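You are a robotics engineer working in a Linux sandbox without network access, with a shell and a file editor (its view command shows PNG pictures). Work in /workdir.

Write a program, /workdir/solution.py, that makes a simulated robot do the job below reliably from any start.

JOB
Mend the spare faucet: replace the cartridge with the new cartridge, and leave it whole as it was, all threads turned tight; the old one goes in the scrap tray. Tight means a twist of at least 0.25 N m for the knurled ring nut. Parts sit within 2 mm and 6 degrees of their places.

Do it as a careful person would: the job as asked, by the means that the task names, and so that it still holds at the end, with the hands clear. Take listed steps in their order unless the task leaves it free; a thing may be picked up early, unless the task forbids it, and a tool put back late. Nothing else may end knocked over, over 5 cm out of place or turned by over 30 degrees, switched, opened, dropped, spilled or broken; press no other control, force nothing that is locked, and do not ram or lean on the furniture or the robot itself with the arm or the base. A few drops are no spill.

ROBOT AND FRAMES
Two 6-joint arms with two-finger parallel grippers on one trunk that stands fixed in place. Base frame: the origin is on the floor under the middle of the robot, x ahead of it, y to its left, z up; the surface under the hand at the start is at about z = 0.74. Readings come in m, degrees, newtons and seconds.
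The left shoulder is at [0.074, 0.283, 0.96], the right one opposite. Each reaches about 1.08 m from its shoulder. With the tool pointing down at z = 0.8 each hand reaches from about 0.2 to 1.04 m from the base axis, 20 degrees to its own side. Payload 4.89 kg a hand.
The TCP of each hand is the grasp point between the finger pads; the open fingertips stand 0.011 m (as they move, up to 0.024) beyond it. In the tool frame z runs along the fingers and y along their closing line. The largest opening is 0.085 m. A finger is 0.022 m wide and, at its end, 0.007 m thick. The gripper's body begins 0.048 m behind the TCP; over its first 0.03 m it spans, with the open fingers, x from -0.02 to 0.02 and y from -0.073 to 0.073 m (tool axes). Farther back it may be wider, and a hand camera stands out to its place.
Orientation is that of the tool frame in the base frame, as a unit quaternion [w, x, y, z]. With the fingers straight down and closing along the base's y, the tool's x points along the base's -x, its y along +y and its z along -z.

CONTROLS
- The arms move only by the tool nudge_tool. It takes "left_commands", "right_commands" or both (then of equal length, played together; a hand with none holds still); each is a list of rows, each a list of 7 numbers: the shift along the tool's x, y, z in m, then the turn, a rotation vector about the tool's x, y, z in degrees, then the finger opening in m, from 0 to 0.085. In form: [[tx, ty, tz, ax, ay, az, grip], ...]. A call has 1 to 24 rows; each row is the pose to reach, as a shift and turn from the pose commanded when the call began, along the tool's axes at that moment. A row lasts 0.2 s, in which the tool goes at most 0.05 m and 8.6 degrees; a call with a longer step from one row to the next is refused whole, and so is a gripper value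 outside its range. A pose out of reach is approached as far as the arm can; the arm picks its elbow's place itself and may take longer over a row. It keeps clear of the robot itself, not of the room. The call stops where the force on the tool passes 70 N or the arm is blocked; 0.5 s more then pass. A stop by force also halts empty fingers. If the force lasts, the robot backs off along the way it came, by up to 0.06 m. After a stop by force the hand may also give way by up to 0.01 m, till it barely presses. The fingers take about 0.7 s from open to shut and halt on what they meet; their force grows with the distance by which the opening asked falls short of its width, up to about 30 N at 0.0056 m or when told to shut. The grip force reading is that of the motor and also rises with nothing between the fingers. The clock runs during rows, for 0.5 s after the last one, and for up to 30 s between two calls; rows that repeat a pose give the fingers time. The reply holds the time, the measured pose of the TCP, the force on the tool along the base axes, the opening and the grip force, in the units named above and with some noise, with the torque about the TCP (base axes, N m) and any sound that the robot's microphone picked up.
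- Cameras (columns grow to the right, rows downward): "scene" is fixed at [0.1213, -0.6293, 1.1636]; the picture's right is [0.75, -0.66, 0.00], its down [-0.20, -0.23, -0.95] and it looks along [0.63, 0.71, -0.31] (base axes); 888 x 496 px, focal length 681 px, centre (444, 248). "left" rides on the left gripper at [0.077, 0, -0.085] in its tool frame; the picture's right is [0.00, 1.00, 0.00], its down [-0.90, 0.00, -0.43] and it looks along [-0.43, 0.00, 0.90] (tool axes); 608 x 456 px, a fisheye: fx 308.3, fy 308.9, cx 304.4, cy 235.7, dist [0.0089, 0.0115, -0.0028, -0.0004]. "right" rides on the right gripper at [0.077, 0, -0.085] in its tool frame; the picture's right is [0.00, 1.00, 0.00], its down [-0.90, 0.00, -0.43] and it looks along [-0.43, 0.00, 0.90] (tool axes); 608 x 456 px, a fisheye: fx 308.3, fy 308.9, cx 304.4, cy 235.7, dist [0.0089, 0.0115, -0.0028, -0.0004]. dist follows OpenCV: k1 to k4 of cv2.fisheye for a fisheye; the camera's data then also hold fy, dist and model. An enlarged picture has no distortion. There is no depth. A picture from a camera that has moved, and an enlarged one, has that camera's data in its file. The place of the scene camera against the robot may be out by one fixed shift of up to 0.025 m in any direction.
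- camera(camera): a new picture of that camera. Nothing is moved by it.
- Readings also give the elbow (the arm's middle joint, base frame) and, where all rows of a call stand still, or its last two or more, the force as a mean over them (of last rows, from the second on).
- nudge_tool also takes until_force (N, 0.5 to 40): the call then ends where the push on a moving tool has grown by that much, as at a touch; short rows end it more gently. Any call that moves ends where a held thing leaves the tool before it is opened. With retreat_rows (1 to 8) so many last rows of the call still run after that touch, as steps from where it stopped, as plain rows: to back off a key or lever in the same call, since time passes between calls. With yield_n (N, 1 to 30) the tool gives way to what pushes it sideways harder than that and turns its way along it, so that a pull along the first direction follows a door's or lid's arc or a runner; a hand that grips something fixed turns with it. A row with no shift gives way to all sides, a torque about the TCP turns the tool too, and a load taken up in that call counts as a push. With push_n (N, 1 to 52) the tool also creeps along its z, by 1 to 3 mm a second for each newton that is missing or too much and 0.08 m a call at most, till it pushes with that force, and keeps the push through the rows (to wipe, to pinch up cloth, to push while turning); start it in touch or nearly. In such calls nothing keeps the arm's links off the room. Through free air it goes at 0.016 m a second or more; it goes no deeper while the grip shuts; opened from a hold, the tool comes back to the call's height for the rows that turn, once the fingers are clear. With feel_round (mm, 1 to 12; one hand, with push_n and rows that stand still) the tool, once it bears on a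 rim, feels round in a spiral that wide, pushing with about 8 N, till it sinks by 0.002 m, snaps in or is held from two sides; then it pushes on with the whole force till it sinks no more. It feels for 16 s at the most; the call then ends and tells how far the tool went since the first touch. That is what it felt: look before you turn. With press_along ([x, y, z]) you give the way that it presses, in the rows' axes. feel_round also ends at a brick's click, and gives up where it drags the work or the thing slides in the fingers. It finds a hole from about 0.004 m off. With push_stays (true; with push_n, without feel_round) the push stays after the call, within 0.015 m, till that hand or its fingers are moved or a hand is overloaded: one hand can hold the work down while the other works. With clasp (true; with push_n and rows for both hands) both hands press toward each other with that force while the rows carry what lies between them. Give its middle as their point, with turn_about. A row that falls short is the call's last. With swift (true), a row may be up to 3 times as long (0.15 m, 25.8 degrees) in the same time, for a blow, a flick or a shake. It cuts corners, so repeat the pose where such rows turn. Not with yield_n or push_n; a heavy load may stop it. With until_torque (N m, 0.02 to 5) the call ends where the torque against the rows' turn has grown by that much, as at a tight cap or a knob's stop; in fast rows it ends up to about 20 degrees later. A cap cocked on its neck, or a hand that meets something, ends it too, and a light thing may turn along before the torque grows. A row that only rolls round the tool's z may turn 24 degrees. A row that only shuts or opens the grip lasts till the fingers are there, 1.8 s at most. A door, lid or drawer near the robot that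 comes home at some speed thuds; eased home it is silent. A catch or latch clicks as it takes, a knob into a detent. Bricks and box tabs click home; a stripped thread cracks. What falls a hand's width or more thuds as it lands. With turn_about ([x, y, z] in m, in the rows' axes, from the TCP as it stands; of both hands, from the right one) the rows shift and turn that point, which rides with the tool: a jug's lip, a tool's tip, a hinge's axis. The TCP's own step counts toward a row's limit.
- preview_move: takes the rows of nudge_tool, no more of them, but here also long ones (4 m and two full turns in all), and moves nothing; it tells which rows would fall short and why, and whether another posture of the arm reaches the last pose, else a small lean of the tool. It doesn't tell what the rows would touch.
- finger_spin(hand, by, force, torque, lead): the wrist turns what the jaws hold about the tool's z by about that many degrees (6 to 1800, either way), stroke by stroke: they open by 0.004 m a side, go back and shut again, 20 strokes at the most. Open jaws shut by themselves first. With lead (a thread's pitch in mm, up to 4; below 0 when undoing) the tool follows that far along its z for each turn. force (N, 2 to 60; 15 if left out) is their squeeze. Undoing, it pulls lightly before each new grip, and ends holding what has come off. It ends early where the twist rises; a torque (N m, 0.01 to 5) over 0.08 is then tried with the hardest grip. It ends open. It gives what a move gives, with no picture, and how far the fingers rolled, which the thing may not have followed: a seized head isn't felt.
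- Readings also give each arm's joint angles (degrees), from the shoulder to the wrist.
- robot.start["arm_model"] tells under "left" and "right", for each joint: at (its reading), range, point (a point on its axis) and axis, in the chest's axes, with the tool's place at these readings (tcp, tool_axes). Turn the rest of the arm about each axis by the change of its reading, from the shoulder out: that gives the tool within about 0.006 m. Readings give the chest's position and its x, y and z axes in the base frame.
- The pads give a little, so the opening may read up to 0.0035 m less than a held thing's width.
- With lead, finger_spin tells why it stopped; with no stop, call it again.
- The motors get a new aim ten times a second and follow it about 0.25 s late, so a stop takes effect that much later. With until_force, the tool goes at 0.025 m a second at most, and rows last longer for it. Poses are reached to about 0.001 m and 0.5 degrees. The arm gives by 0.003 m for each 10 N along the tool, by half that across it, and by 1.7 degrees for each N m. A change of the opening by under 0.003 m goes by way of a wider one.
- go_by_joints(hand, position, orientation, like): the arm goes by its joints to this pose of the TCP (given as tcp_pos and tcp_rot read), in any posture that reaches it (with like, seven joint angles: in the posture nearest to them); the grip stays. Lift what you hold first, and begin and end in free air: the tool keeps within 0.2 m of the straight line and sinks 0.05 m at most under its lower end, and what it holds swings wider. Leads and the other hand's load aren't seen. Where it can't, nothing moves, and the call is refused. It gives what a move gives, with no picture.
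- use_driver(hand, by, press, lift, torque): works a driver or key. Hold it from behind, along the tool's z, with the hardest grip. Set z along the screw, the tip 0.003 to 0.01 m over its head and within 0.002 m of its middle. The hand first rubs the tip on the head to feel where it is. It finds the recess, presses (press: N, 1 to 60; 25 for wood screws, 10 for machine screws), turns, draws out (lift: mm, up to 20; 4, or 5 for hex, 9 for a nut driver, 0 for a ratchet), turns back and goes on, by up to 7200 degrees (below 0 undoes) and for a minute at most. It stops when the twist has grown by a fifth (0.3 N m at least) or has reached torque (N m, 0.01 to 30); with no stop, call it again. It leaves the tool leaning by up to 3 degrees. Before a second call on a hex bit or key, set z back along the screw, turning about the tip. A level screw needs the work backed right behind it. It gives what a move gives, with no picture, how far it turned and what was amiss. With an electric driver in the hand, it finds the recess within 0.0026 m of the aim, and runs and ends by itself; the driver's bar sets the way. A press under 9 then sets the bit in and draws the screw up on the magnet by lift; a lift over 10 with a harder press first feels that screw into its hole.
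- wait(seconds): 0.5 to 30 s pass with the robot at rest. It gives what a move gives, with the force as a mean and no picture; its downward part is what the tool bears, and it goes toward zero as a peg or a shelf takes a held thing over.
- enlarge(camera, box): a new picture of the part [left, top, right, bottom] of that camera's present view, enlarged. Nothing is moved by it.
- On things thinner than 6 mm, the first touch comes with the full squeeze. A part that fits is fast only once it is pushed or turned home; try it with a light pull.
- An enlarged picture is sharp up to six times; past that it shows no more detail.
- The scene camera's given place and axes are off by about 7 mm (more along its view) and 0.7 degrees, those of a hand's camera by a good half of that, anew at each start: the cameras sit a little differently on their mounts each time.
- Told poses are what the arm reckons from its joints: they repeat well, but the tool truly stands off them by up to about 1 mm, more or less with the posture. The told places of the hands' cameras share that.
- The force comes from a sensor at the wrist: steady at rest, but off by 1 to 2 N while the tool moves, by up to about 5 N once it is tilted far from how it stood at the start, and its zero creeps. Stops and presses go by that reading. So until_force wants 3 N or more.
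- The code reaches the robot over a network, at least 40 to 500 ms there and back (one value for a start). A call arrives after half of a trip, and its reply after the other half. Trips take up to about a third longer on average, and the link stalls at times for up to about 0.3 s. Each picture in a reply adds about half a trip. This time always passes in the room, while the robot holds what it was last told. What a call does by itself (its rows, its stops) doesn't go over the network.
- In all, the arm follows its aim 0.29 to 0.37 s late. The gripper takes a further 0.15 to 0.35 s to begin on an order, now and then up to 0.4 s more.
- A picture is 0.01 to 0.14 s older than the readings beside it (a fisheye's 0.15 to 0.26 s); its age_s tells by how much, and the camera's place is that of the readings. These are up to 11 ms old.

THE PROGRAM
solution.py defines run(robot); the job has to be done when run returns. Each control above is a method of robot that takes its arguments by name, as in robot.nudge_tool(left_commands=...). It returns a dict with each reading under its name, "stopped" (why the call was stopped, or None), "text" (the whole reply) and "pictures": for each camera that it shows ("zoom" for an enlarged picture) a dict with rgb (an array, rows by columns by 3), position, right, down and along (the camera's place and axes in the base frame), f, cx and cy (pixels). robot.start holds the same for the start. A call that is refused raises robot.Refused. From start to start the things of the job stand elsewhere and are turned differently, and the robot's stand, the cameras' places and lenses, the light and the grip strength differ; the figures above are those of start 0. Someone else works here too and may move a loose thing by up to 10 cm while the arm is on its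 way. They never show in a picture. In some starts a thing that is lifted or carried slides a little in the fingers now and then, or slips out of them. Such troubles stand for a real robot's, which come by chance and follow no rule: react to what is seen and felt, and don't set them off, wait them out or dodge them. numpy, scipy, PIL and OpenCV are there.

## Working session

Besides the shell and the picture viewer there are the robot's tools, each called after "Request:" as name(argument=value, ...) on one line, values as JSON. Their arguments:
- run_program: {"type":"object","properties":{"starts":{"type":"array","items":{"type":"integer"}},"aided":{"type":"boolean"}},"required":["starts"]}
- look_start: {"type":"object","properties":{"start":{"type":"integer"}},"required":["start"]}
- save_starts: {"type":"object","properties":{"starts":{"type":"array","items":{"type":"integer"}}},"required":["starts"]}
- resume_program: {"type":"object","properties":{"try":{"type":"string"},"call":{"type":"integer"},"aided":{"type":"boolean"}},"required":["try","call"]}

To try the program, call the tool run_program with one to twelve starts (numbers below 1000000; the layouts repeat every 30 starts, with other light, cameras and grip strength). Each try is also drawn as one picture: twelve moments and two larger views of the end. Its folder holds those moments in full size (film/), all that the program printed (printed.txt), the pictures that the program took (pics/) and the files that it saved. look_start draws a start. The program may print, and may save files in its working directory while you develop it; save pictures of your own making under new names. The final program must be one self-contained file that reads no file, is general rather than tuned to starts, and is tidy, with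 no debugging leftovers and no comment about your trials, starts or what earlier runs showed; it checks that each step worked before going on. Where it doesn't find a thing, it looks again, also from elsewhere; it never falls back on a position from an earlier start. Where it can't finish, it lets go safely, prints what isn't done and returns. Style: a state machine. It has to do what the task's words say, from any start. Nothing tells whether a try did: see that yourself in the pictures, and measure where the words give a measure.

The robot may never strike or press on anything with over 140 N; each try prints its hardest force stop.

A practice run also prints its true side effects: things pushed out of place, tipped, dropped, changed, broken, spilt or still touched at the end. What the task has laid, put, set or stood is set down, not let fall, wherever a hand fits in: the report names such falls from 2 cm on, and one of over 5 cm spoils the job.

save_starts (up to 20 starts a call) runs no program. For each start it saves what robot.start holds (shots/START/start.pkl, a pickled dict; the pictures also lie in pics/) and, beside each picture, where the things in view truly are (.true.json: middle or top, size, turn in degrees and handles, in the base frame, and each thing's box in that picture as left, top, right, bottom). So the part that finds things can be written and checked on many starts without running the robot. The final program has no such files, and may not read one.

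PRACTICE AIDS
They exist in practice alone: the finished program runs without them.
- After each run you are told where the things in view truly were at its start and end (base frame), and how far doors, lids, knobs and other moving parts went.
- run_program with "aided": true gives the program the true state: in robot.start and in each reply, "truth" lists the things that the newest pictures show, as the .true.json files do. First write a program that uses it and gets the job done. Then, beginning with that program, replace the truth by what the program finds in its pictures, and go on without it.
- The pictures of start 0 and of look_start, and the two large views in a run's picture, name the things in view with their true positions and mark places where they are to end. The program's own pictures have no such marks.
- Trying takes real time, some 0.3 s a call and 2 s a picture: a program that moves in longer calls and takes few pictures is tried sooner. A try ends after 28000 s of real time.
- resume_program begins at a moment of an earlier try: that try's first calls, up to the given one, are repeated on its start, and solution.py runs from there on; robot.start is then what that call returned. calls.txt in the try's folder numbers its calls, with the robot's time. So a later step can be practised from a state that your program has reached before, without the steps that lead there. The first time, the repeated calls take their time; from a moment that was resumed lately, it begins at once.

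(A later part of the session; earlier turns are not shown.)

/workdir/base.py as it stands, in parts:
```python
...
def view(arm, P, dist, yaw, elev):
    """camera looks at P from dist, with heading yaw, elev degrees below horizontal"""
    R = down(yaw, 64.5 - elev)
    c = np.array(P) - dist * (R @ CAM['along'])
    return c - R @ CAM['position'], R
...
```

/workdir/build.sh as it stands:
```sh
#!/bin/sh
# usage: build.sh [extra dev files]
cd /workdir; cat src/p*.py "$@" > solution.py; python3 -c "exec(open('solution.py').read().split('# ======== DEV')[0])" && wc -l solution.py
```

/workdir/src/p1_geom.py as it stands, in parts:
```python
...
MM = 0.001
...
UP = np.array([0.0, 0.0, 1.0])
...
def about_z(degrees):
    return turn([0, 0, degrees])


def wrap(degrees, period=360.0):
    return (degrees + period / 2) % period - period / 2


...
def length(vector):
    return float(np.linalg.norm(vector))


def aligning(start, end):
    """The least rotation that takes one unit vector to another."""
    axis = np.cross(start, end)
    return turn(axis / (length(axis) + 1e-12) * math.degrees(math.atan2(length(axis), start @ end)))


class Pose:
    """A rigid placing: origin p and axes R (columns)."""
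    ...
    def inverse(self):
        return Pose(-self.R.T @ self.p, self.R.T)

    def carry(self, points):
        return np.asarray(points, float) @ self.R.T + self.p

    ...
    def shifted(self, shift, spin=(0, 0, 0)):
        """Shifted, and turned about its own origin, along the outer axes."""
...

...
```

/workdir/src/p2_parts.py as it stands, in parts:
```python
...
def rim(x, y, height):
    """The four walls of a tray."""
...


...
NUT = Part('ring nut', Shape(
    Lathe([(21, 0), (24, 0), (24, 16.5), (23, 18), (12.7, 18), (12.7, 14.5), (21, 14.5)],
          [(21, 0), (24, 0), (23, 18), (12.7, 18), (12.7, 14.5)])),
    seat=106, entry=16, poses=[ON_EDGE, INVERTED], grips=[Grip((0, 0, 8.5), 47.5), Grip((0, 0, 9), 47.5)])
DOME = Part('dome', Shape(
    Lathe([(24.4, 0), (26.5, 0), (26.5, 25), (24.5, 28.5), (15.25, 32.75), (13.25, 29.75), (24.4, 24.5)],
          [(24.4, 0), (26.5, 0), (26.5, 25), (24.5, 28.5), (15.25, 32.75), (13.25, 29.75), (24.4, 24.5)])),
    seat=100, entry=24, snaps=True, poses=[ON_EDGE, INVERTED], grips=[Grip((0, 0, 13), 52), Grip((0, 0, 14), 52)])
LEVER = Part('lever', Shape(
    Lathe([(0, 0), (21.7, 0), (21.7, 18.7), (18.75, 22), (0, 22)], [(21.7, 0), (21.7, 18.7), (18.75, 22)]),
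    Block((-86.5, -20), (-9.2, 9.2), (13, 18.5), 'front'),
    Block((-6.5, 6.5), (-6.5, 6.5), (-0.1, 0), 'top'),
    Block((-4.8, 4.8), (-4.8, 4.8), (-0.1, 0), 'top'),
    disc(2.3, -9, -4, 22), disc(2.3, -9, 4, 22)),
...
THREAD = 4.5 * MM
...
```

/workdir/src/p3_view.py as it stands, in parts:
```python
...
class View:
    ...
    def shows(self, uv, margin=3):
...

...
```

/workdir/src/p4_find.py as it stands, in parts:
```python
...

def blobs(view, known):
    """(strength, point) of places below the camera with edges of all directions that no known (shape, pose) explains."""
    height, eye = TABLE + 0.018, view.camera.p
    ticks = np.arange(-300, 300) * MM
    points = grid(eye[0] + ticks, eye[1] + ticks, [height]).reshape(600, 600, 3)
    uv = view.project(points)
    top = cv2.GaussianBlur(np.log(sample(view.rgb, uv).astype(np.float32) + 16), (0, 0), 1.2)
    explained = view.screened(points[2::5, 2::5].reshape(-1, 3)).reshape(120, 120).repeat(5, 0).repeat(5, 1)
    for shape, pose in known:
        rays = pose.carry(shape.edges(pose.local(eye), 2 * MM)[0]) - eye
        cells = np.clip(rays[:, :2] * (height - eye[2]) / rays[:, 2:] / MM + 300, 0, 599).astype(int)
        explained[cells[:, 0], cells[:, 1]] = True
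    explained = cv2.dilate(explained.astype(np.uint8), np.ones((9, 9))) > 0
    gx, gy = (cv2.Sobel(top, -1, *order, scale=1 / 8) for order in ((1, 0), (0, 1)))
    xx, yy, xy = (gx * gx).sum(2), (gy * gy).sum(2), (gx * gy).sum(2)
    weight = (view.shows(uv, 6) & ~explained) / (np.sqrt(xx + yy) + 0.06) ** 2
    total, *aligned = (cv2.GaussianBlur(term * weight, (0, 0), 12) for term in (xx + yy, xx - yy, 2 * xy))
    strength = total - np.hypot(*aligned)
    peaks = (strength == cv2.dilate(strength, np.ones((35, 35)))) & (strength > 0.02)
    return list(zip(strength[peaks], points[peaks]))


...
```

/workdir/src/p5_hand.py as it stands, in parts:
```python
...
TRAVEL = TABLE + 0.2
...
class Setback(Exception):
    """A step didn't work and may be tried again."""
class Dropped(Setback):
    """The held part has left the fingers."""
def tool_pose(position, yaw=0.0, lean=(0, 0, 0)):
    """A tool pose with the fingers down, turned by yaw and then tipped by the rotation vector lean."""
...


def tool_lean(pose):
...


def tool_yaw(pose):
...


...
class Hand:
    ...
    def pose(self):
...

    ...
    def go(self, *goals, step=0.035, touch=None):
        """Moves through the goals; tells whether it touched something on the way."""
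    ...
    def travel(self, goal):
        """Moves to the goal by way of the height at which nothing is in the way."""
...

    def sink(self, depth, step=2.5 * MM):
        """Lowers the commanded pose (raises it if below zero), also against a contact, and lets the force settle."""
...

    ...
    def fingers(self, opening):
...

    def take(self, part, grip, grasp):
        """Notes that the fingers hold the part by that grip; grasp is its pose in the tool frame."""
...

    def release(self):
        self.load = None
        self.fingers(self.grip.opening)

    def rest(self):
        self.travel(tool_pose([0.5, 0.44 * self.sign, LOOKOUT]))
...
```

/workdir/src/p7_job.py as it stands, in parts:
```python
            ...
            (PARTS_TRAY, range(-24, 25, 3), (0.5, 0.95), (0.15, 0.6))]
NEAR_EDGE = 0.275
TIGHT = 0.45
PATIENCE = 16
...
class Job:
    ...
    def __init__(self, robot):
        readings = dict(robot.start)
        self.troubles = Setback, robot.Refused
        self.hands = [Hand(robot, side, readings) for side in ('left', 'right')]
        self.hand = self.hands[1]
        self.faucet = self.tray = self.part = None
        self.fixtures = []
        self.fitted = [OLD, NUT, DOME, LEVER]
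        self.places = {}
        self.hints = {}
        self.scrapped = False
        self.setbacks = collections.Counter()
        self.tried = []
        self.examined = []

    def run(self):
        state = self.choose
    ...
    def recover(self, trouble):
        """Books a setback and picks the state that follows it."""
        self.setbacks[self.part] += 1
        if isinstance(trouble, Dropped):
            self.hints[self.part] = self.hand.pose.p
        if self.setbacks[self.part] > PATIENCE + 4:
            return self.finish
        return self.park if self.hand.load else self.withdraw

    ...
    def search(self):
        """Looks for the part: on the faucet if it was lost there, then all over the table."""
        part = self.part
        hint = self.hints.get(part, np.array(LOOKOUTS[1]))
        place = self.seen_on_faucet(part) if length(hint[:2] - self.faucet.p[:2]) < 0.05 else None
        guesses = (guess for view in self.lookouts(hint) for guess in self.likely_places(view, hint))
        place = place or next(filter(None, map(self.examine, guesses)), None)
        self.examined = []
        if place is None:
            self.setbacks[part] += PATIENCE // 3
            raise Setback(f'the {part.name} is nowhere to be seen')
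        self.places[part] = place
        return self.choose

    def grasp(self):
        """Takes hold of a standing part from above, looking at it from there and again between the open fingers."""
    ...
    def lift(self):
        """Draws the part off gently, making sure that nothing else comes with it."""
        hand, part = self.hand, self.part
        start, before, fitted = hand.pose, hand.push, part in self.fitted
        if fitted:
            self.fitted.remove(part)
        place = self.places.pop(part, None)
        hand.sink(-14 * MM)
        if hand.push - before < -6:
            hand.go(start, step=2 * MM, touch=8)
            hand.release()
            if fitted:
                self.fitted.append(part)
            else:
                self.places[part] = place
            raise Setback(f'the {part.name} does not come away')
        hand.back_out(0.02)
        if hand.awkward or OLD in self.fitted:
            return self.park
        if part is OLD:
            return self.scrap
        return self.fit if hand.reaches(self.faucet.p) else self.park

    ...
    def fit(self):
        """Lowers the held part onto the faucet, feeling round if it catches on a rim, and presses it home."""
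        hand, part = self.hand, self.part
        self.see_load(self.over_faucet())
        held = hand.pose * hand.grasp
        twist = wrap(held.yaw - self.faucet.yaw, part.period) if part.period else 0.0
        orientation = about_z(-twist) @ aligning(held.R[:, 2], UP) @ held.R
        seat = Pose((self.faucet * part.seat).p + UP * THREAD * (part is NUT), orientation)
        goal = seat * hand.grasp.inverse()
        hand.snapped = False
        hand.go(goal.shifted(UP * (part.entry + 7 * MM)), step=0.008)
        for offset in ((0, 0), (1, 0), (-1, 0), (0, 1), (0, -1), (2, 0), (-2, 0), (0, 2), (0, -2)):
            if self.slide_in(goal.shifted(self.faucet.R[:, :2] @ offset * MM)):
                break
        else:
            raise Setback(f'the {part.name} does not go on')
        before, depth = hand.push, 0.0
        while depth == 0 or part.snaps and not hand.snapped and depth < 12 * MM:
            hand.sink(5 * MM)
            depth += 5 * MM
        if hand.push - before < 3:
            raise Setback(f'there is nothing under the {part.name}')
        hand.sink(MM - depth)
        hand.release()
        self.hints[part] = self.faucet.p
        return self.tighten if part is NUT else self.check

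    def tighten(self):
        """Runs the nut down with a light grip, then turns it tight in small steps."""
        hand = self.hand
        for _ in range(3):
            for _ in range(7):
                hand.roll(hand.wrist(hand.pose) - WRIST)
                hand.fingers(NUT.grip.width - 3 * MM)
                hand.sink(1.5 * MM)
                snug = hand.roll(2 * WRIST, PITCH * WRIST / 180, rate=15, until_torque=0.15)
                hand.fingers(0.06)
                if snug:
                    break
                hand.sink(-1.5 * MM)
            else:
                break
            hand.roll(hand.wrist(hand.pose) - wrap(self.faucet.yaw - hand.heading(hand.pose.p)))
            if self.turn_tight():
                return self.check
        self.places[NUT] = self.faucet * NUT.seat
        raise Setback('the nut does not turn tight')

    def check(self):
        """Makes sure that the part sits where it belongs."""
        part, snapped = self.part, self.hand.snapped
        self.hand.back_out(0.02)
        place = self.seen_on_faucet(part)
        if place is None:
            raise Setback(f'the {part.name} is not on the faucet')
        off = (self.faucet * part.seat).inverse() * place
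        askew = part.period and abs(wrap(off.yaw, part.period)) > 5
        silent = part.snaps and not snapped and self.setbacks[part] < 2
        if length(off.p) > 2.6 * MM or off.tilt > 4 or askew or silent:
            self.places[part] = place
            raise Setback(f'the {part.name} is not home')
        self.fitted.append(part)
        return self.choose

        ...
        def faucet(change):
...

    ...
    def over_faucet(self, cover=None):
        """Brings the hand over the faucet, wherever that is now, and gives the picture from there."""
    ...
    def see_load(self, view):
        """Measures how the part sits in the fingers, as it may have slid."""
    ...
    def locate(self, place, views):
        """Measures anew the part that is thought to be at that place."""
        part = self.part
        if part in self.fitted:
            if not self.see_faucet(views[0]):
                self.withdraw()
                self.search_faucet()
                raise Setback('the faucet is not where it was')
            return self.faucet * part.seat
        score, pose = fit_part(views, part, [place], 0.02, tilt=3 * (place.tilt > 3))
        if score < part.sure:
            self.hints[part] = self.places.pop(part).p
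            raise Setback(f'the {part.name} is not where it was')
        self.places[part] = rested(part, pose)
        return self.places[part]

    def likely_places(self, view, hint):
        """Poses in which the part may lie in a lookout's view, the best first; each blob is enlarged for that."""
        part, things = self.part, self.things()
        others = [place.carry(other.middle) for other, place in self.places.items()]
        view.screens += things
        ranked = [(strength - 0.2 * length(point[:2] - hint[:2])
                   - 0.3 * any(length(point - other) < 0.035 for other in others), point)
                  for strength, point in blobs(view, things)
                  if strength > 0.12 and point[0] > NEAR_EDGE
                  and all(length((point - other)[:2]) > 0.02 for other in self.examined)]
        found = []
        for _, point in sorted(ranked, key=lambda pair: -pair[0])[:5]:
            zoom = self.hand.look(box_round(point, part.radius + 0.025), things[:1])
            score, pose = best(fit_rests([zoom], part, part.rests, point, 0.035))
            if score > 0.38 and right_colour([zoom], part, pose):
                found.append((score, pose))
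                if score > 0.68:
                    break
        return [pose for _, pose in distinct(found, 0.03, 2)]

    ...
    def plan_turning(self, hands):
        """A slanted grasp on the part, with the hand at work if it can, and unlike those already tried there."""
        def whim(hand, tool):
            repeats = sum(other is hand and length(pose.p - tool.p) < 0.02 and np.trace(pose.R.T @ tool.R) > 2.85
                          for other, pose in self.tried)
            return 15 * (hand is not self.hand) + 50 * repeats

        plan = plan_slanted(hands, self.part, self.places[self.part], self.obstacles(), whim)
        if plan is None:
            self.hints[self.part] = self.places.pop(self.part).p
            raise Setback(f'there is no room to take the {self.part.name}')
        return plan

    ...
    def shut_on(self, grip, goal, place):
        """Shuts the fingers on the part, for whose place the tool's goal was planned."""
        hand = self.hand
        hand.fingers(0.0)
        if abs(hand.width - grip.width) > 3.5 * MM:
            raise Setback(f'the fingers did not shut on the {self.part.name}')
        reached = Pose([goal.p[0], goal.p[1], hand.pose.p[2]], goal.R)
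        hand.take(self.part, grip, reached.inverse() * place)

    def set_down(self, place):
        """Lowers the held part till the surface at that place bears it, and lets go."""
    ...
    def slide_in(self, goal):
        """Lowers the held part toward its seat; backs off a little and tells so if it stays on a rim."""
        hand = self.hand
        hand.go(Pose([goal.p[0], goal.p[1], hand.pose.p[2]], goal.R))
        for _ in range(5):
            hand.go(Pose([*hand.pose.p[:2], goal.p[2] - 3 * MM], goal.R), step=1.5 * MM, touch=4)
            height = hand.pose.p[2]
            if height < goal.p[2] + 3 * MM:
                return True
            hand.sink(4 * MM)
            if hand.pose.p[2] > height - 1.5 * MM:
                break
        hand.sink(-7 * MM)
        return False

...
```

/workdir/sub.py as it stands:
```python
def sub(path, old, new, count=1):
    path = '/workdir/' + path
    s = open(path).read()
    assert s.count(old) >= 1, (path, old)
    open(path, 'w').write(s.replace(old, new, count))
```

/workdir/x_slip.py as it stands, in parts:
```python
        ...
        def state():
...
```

View /workdir/pics/m.png

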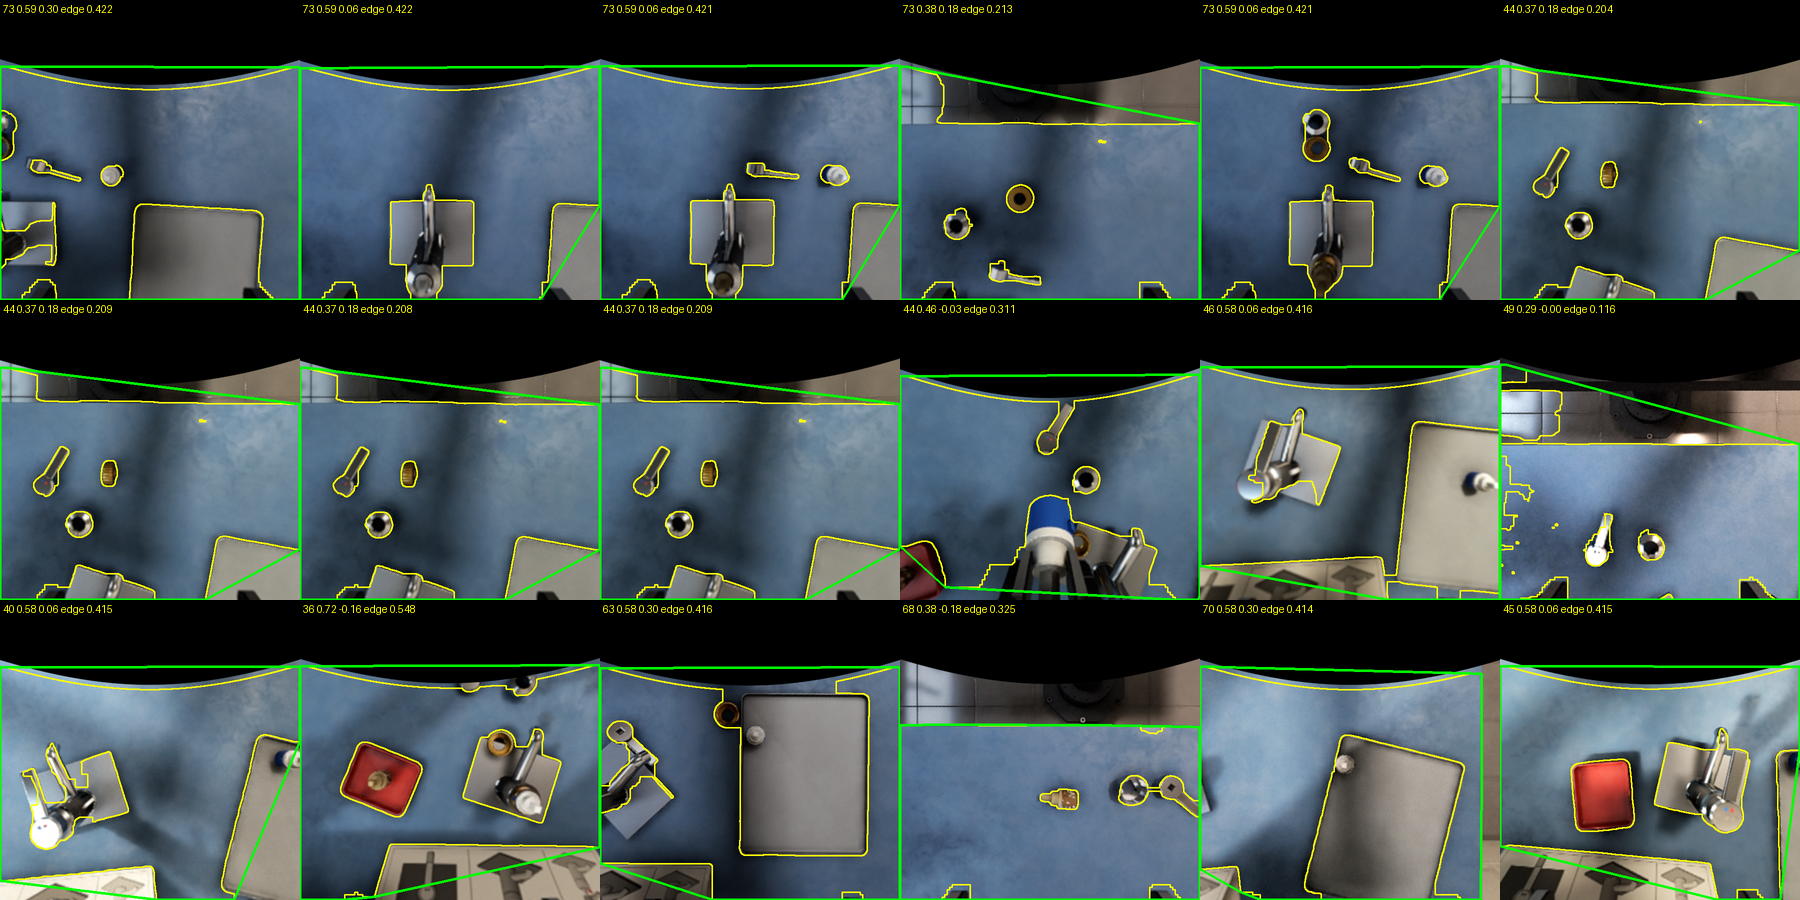

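```bash
cd /workdir && python3 - <<'EOF'
from sub import sub
sub('src/p4_find.py', '''def blobs(view, known):
    """(strength, point) of places below the camera with edges of all directions that no known (shape, pose) explains."""
''', '''def past_edge(top, shown):
    """Which rows of a view from above, in log colours, lie beyond the table's near edge."""
    colour = top - top.mean(2, keepdims=True)
    bare = shown & (np.linalg.norm(colour - np.median(colour[shown], 0), axis=2) < 0.15)
    return np.maximum.accumulate(bare.sum(1) > 0.4 * shown.sum(1))[:, None]


def blobs(view, known):
    """(strength, point) of places on the table with edges of all directions that no known (shape, pose) explains."""
''')
sub('src/p4_find.py', '''    weight = (view.shows(uv, 6) & ~explained) / (np.sqrt(xx + yy) + 0.06) ** 2
''', '''    shown = view.shows(uv, 6) & ~explained
    weight = (shown & past_edge(top, shown)) / (np.sqrt(xx + yy) + 0.06) ** 2
''')
sub('src/p4_find.py', '''& (strength > 0.02)''', '''& (strength > 0.12)''')
sub('src/p7_job.py', '''NEAR_EDGE = 0.275
''', '')
sub('src/p7_job.py', '''                  if strength > 0.12 and point[0] > NEAR_EDGE
                  and all(length((point - other)[:2]) > 0.02 for other in self.examined)]''',
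'''                  if sum(length((point - other)[:2]) < 0.03 for other in self.examined) < 2]''')
sub('src/p7_job.py', '''        self.examined = []
        if place is None:
''', '''        if place is None:
            self.examined = []
''')
sub('src/p7_job.py', '''        hand.take(self.part, grip, reached.inverse() * place)
''', '''        hand.take(self.part, grip, reached.inverse() * place)
        self.examined = []
''')

# a setback makes the part's place doubtful
sub('src/p7_job.py', '''        """Books a setback and picks the state that follows it."""
        self.setbacks[self.part] += 1
        if isinstance(trouble, Dropped):
            self.hints[self.part] = self.hand.pose.p
''', '''        """Books a setback, after which a loose part has to be looked for anew, and picks the next state."""
        self.setbacks[self.part] += 1
        if self.part in self.places:
            self.hints[self.part] = self.places.pop(self.part).p
        elif isinstance(trouble, Dropped):
            self.hints[self.part] = self.hand.pose.p
''')
sub('src/p7_job.py', '''            self.fitted.remove(part)
        place = self.places.pop(part, None)
        hand.sink(-14 * MM)
''', '''            self.fitted.remove(part)
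        self.places.pop(part, None)
        self.hints[part] = start.p
        hand.sink(-14 * MM)
''')
sub('src/p7_job.py', '''                self.fitted.append(part)
            else:
                self.places[part] = place
            raise''', '''                self.fitted.append(part)
            raise''')
sub('src/p7_job.py', '''        self.places[NUT] = self.faucet * NUT.seat
        raise''', '''        raise''')
sub('src/p7_job.py', '''            self.places[part] = place
            raise Setback(f'the {part.name} is not home')''', '''            raise Setback(f'the {part.name} is not home')''')
sub('src/p7_job.py', '''            self.hints[part] = self.places.pop(part).p
            raise Setback(f'the {part.name} is not where it was')''', '''            raise Setback(f'the {part.name} is not where it was')''')
sub('src/p7_job.py', '''            self.hints[self.part] = self.places.pop(self.part).p
            raise Setback(f'there is no room''', '''            raise Setback(f'there is no room''')

# fit: look again before each new attempt
sub('src/p7_job.py', '''        """Lowers the held part onto the faucet, feeling round if it catches on a rim, and presses it home."""
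        hand, part = self.hand, self.part
        self.see_load(self.over_faucet())
        held = hand.pose * hand.grasp
        twist = wrap(held.yaw - self.faucet.yaw, part.period) if part.period else 0.0
        orientation = about_z(-twist) @ aligning(held.R[:, 2], UP) @ held.R
        seat = Pose((self.faucet * part.seat).p + UP * THREAD * (part is NUT), orientation)
        goal = seat * hand.grasp.inverse()
        hand.snapped = False
        hand.go(goal.shifted(UP * (part.entry + 7 * MM)), step=0.008)
        for offset in ((0, 0), (1, 0), (-1, 0), (0, 1), (0, -1), (2, 0), (-2, 0), (0, 2), (0, -2)):
            if self.slide_in(goal.shifted(self.faucet.R[:, :2] @ offset * MM)):
                break
''', '''        """Lowers the held part onto the faucet, aiming anew and a little aside if it catches, and presses it home."""
        hand, part = self.hand, self.part
        for offset in ((0, 0), (0, 0), (1.5, 0), (-1.5, 0), (0, 1.5), (0, -1.5)):
            self.see_load(self.over_faucet())
            held = hand.pose * hand.grasp
            twist = wrap(held.yaw - self.faucet.yaw, part.period) if part.period else 0.0
            seat = (self.faucet * part.seat).carry([offset[0] * MM, offset[1] * MM, THREAD * (part is NUT)])
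            hand.snapped = False
            if self.slide_in(Pose(seat, about_z(-twist) @ aligning(held.R[:, 2], UP) @ held.R) * hand.grasp.inverse()):
                break
''')
sub('src/p7_job.py', '''        """Lowers the held part toward its seat; backs off a little and tells so if it stays on a rim."""
        hand = self.hand
        hand.go(Pose([goal.p[0], goal.p[1], hand.pose.p[2]], goal.R))
''', '''        """Lowers the held part toward its seat; backs out and tells so if it stays on a rim."""
        hand = self.hand
        start = goal.shifted(UP * (self.part.entry + 7 * MM))
        hand.go(start, step=0.008)
        hand.go(start)
''')
sub('src/p7_job.py', '''        hand.sink(-7 * MM)
        return False''', '''        hand.go(hand.pose.shifted(UP * (start.p[2] - hand.pose.p[2])), step=2.5 * MM)
        return False''')
sub('src/p5_hand.py', '''    def release(self):
        self.load = None
''', '''    def release(self):
        """Lets go in two steps, so that a round part comes to rest between the fingers."""
        self.load = None
        self.fingers(self.width + 6 * MM)
''')
EOF
grep -n "def recover" -A14 src/p7_job.py; python3 v2.py | cut -c1-200 | head -12
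```

```text
53:    def recover(self, trouble):
54-        """Books a setback, after which a loose part has to be looked for anew, and picks the next state."""
55-        self.setbacks[self.part] += 1
56-        if self.part in self.places:
57-            self.hints[self.part] = self.places.pop(self.part).p
58-        elif isinstance(trouble, Dropped):
59-            self.hints[self.part] = self.hand.pose.p
60-        if self.setbacks[self.part] > PATIENCE + 4:
61-            return self.finish
62-        return self.park if self.hand.load else self.withdraw
63-
64-    def withdraw(self):
65-        """Opens the empty fingers and backs them out."""
66-        hand = self.hand
67-        if hand.opening <= max(0, hand.width - MM):
60 lev/0:#2/3 0.18 d32 | dom/180:#1/4 0.40 d21 | rin/0:#0/9 0.41 d10 | old/90:#1/3 0.41 d17 | new/0:#3/10 0.30 d5 | new/90:#4/8 0.28 d1 0.5s
61 lev/0:#1/2 0.22 d33 | dom/180:#0/3 0.39 d19 | rin/180:#0/5 0.43 d11 | old/90:#0/4 0.40 d13 | new/0:#2/7 0.28 d0 | new/0:#2/7 0.27 d4 0.5s
62 lev/170:#0/3 0.40 d25 | dom/90:#0/3 0.42 d7 | rin/180:#0/5 0.45 d4 | old/90:#0/4 0.42 d18 | new/0:#0/3 0.27 d4 | new/0:#2/4 0.25 d9 0.5s
63 lev/154:#1/2 0.33 d28 | dom/180:#0/2 0.44 d12 | rin/180:#1/4 0.37 d4 | old/90:#1/3 0.41 d15 | new/0:#0/5 0.44 d19 | new/90:MISS 0.5s
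64 rin/0:#2/4 0.19 d15 | old/90:#0/6 0.38 d8 | new/0:#0/4 0.28 d5 | new/90:#1/5 0.33 d1 0.5s
65 lev/0:#4/6 0.19 d7 | dom/180:#0/10 0.39 d16 | rin/90:#1/8 0.41 d8 | old/90:#0/12 0.38 d5 | new/0:#1/5 0.30 d17 | new/90:#2/11 0.34 d0 0.5s
66 lev/180:#0/3 0.31 d40 | dom/180:#0/4 0.44 d6 | rin/180:#0/4 0.41 d11 | old/90:#1/4 0.37 d17 | new/0:#1/5 0.33 d20 | new/90:#1/6 0.33 d3 0.5s
67 lev/0:#2/5 0.24 d22 | dom/90:#0/3 0.43 d10 | rin/180:#2/6 0.41 d7 | old/90:#1/5 0.33 d8 | new/0:#2/7 0.28 d5 | new/70:#3/8 0.33 d6 0.5s
68 lev/180:#0/8 0.29 d28 | dom/180:#0/3 0.40 d15 | rin/0:#0/6 0.40 d1 | old/90:#2/4 0.34 d6 | new/0:#2/6 0.23 d5 | new/90:#4/15 0.27 d3 0.5s
69 lev/89:#0/3 0.42 d29 | dom/0:#1/3 0.41 d9 | rin/17:MISS | old/0:#4/6 0.24 d13 | new/0:#3/5 0.28 d4 0.5s
70 lev/180:#1/9 0.35 d17 | dom/0:#0/6 0.48 d9 | rin/52:#0/10 0.50 d16 | old/90:#2/7 0.37 d19 | new/0:#0/3 0.29 d6 | new/0:#0/3 0.29 d5 0.5s
71 lev/0:#0/8 0.31 d22 | old/83:#0/11 0.38 d11 | new/0:#0/5 0.31 d5 | new/90:#1/12 0.32 d2 0.5s
```

```bash
cd /workdir && cat > x_turn.py <<'EOF'


def prepare(job, robot):
    seed = int(abs(robot.start['left_tcp_pos'][0] * 1e4 + robot.start['pictures']['scene']['rgb'][::50, ::50].sum())) + SALT
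    rng = np.random.default_rng(seed)
    todo = {p: DROPS.get(p.name, 0) for p in (LEVER, DOME, NUT)}
    plain_choose, plain_park = job.choose, job.park

    def choose():
        if job.faucet is None:
            return job.look_round
        for part in todo:
            if part not in job.fitted and job.setbacks[part] < PATIENCE:
                job.part = part
                if part not in job.places:
                    return job.search
                if job.places[part].tilt > 35 or todo[part]:
                    return job.grasp
        if not any(n and job.setbacks[p] < PATIENCE for p, n in todo.items()):
            print({p.name: (round(q.tilt), job.setbacks[p]) for p, q in job.places.items()})
            return job.finish
        return plain_choose()

    def park():
        hand, part = job.hand, job.part
        if not todo.get(part) or hand.awkward:
            return plain_park()
        todo[part] -= 1
        job.setbacks[part] = 0
        y, mode = rng.uniform(-0.05, 0.2) * hand.sign, rng.random()
        if part is LEVER and mode < 0.6:
            hand.travel(tool_pose([0.46, y, 0.92], rng.uniform(-25, 25), [-75 * hand.sign, 0, 0]))
            hand.go(hand.pose.shifted(-UP * 0.095), touch=6, step=0.005)
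        elif part is not LEVER and mode < 0.3:
            hand.travel(tool_pose([0.46, y, 0.92], -90 * hand.sign, [-72 * hand.sign, 0, 0]))
            hand.go(hand.pose.shifted(-UP * 0.13), touch=6, step=0.005)
        else:
            goal = np.array([max(0.45, job.faucet.p[0] - 0.21), 0.5 * job.faucet.p[1] + rng.uniform(-0.1, 0.1), TRAVEL])
            hand.travel(tool_pose(job.faucet.p * [1, 1, 0] + (goal - job.faucet.p * [1, 1, 0]) * rng.uniform(0.25, 1.0) * [1, 1, 0] + UP * TRAVEL, tool_yaw(hand.pose), [*rng.uniform(-12, 12, 2), 0]))
        hand.load = None
        hand.fingers(0.085)
        if length(tool_lean(hand.pose)) > 20:
            hand.go(hand.pose.shifted(UP * max(0, 1.02 - hand.pose.p[2])))
            hand.go(tool_pose(hand.pose.p, tool_yaw(hand.pose)))
        raise Dropped('injected drop of the ' + part.name)
    job.choose, job.park = choose, park
EOF
cat > cfg.py <<'EOF'
SALT = 0; FORCED = 0.6
CHANCE = {'lever': .7, 'dome': .6, 'ring nut': .6, 'old cartridge': .5, 'new cartridge': .5}
DROPS = {'lever': 1, 'dome': 2}
EOF
./build.sh dev.py x_turn.py cfg.py
```

```text
1855 solution.py
```

Request:
run_program(starts=[74,75,76,77,78,79], aided=true)

```text
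start 74: the program ran to its end; ended at 425 s after 212 calls; force stops 0; side effects: none; picture: runs/027_start74/film.png
truly, at the start (base frame, m): spare faucet middle [0.679, 0.096, 0.796], turned -109.0 degrees; new cartridge middle [0.576, 0.336, 0.779], turned -43.0 degrees; faucet dome middle [0.72, 0.082, 0.857], turned -109.0 degrees; faucet lever middle [0.689, 0.093, 0.889], turned -109.0 degrees; scrap tray top [0.724, -0.327, 0.744], turned -72.0 degrees; scrap tray middle [0.724, -0.327, 0.75], turned -72.0 degrees
truly, at the end (base frame, m): spare faucet middle [0.679, 0.096, 0.796], turned -109.0 degrees; new cartridge middle [0.576, 0.336, 0.779], turned -43.0 degrees; knurled ring nut middle [0.72, 0.082, 0.855], turned -109.0 degrees; faucet dome middle [0.548, 0.064, 0.757], turned 101.0 degrees; faucet lever middle [0.444, -0.076, 0.751], turned 1.0 degrees; cartridge middle [0.72, 0.082, 0.859], turned -109.0 degrees; scrap tray top [0.724, -0.327, 0.744], turned -72.0 degrees; parts tray middle [0.736, 0.417, 0.746], turned -100.0 degrees; scrap tray middle [0.724, -0.327, 0.75], turned -72.0 degrees; dish soap bar middle [0.655, -0.7, 0.748], turned -87.0 degrees
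park: injected drop of the lever
park: injected drop of the dome
park: injected drop of the dome
{'lever': (0, 2), 'dome': (0, 1)}
Not done: the new cartridge is not fitted anew; the ring nut is not fitted anew; the dome is not fitted anew; the lever is not fitted anew; the old cartridge is not in the scrap tray.
t 425.1 cpu 71

start 75: the program ran to its end; ended at 535 s after 239 calls; force stops 0; side effects: none; picture: runs/027_start75/film.png
truly, at the start (base frame, m): spare faucet middle [0.632, 0.171, 0.796], turned -102.0 degrees; new cartridge middle [0.612, 0.361, 0.779], turned -105.0 degrees; faucet dome middle [0.674, 0.162, 0.857], turned -102.0 degrees; faucet lever middle [0.642, 0.169, 0.889], turned -102.0 degrees; scrap tray top [0.679, -0.033, 0.744], turned 5.0 degrees; scrap tray middle [0.679, -0.033, 0.75], turned 5.0 degrees; spare faucet leaflet middle [0.901, -0.034, 0.873], turned -95.0 degrees
truly, at the end (base frame, m): spare faucet middle [0.632, 0.171, 0.796], turned -102.0 degrees; new cartridge middle [0.612, 0.361, 0.779], turned -105.0 degrees; knurled ring nut middle [0.674, 0.162, 0.855], turned -102.0 degrees; faucet dome middle [0.44, 0.06, 0.757], turned 67.0 degrees; faucet lever middle [0.468, 0.157, 0.751], turned -92.0 degrees; cartridge middle [0.674, 0.162, 0.859], turned -102.0 degrees; scrap tray top [0.679, -0.033, 0.744], turned 5.0 degrees; parts tray middle [0.753, 0.454, 0.746], turned -88.0 degrees; dish soap bar middle [0.655, -0.65, 0.748], turned -87.0 degrees
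park: injected drop of the lever
park: injected drop of the dome
park: injected drop of the dome
{'lever': (5, 1), 'dome': (0, 3)}
Not done: the new cartridge is not fitted anew; the ring nut is not fitted anew; the dome is not fitted anew; the lever is not fitted anew; the old cartridge is not in the scrap tray.
t 534.6 cpu 69

start 76: the program ran to its end; ended at 533 s after 255 calls; force stops 0; side effects: none; picture: runs/027_start76/film.png
truly, at the start (base frame, m): spare faucet middle [0.588, -0.052, 0.796], turned -110.0 degrees; new cartridge middle [0.645, 0.314, 0.779], turned 102.0 degrees; faucet dome middle [0.628, -0.067, 0.857], turned -110.0 degrees; faucet lever middle [0.597, -0.056, 0.889], turned -110.0 degrees; scrap tray top [0.686, -0.353, 0.744], turned -84.0 degrees; scrap tray middle [0.686, -0.353, 0.75], turned -84.0 degrees; parts tray middle [0.703, 0.301, 0.746], turned -96.0 degrees
truly, at the end (base frame, m): spare faucet middle [0.588, -0.052, 0.796], turned -110.0 degrees; new cartridge middle [0.645, 0.314, 0.779], turned 102.0 degrees; knurled ring nut middle [0.628, -0.067, 0.855], turned -110.0 degrees; faucet dome middle [0.4, -0.02, 0.757], turned 66.0 degrees; faucet lever middle [0.453, -0.084, 0.751], turned -59.0 degrees; cartridge middle [0.628, -0.067, 0.859], turned -110.0 degrees; scrap tray top [0.686, -0.353, 0.744], turned -84.0 degrees; scrap tray middle [0.686, -0.353, 0.75], turned -84.0 degrees; parts tray middle [0.703, 0.301, 0.746], turned -96.0 degrees
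park: injected drop of the lever
park: injected drop of the dome
park: injected drop of the dome
{'lever': (0, 1), 'dome': (0, 3)}
Not done: the new cartridge is not fitted anew; the ring nut is not fitted anew; the dome is not fitted anew; the lever is not fitted anew; the old cartridge is not in the scrap tray.
t 533.2 cpu 89

start 77: the program ran to its end; ended at 518 s after 269 calls; force stops 1, the hardest at 70 N; side effects: none; picture: runs/027_start77/film.png
truly, at the start (base frame, m): spare faucet middle [0.603, -0.025, 0.796], turned -31.0 degrees; new cartridge middle [0.673, 0.354, 0.779], turned 85.0 degrees; faucet dome middle [0.625, 0.011, 0.857], turned -31.0 degrees; faucet lever middle [0.608, -0.017, 0.889], turned -31.0 degrees; cartridge middle [0.625, 0.011, 0.859], turned -31.0 degrees; scrap tray top [0.693, -0.314, 0.744], turned -75.0 degrees; parts tray middle [0.683, 0.33, 0.746], turned -98.0 degrees; scrap tray middle [0.693, -0.314, 0.75], turned -75.0 degrees
truly, at the end (base frame, m): spare faucet middle [0.603, -0.025, 0.796], turned -31.0 degrees; new cartridge middle [0.673, 0.354, 0.779], turned 85.0 degrees; knurled ring nut middle [0.625, 0.011, 0.855], turned -31.0 degrees; faucet dome middle [0.38, 0.001, 0.757], turned 85.0 degrees; faucet lever middle [0.502, 0.032, 0.751], turned -44.0 degrees; cartridge middle [0.625, 0.011, 0.859], turned -31.0 degrees; scrap tray top [0.693, -0.314, 0.744], turned -75.0 degrees; parts tray middle [0.683, 0.33, 0.746], turned -98.0 degrees; scrap tray middle [0.693, -0.314, 0.75], turned -75.0 degrees
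park: injected drop of the lever
park: injected drop of the dome
park: injected drop of the dome
{'lever': (0, 1), 'dome': (0, 3)}
Not done: the new cartridge is not fitted anew; the ring nut is not fitted anew; the dome is not fitted anew; the lever is not fitted anew; the old cartridge is not in the scrap tray.
t 517.6 cpu 82

start 78: the program ran to its end; ended at 587 s after 292 calls; force stops 0; side effects: none; picture: runs/027_start78/film.png
truly, at the start (base frame, m): spare faucet middle [0.74, -0.025, 0.796], turned -90.0 degrees; new cartridge middle [0.732, 0.133, 0.775], turned 123.0 degrees; faucet dome middle [0.783, -0.025, 0.857], turned -90.0 degrees; faucet lever middle [0.75, -0.025, 0.889], turned -90.0 degrees; scrap tray top [0.751, -0.347, 0.744], turned -90.0 degrees; scrap tray middle [0.751, -0.347, 0.75], turned -90.0 degrees
truly, at the end (base frame, m): spare faucet middle [0.74, -0.025, 0.796], turned -90.0 degrees; new cartridge middle [0.732, 0.133, 0.775], turned 123.0 degrees; knurled ring nut middle [0.783, -0.025, 0.855], turned -90.0 degrees; faucet dome middle [0.54, -0.021, 0.757], turned -138.0 degrees; faucet lever middle [0.65, 0.02, 0.751], turned 169.0 degrees; cartridge middle [0.783, -0.025, 0.859], turned -90.0 degrees; scrap tray top [0.758, -0.348, 0.744], turned -92.0 degrees; scrap tray middle [0.758, -0.348, 0.75], turned -92.0 degrees; parts tray middle [0.792, 0.403, 0.746], turned -80.0 degrees
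park: injected drop of the lever
park: injected drop of the dome
park: injected drop of the dome
park: the dome slipped out of the fingers
turn_up: the dome is not where it was
{'lever': (0, 1), 'dome': (0, 6)}
Not done: the new cartridge is not fitted anew; the ring nut is not fitted anew; the dome is not fitted anew; the lever is not fitted anew; the old cartridge is not in the scrap tray.
t 586.4 cpu 149

start 79: the program ran to its end; ended at 750 s after 335 calls; force stops 0; side effects: none; picture: runs/027_start79/film.png
truly, at the start (base frame, m): spare faucet middle [0.676, 0.042, 0.796], turned -150.0 degrees; new cartridge middle [0.726, 0.421, 0.779], turned -47.0 degrees; faucet dome middle [0.697, 0.006, 0.857], turned -150.0 degrees; faucet lever middle [0.681, 0.034, 0.889], turned -150.0 degrees; scrap tray top [0.663, -0.214, 0.744], turned -112.0 degrees; scrap tray middle [0.663, -0.214, 0.75], turned -112.0 degrees
truly, at the end (base frame, m): spare faucet middle [0.676, 0.042, 0.796], turned -150.0 degrees; new cartridge middle [0.726, 0.421, 0.779], turned -47.0 degrees; knurled ring nut middle [0.697, 0.006, 0.855], turned -150.0 degrees; faucet dome middle [0.52, -0.099, 0.757], turned -155.0 degrees; faucet lever middle [0.445, 0.036, 0.751], turned -158.0 degrees; cartridge middle [0.697, 0.006, 0.859], turned -150.0 degrees; scrap tray top [0.663, -0.214, 0.744], turned -112.0 degrees; parts tray middle [0.757, 0.416, 0.746], turned -100.0 degrees; scrap tray middle [0.663, -0.214, 0.75], turned -112.0 degrees; dish soap bar middle [0.655, -0.7, 0.748], turned -87.0 degrees
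park: the lever slipped out of the fingers
park: injected drop of the dome
park: the dome slipped out of the fingers
park: the dome slipped out of the fingers
park: injected drop of the dome
turn_up: the left arm fell short of its goal
{'lever': (0, 1), 'dome': (0, 5)}
Not done: the new cartridge is not fitted anew; the ring nut is not fitted anew; the dome is not fitted anew; the lever is not fitted anew; the old cartridge is not in the scrap tray.
t 749.5 cpu 103
```

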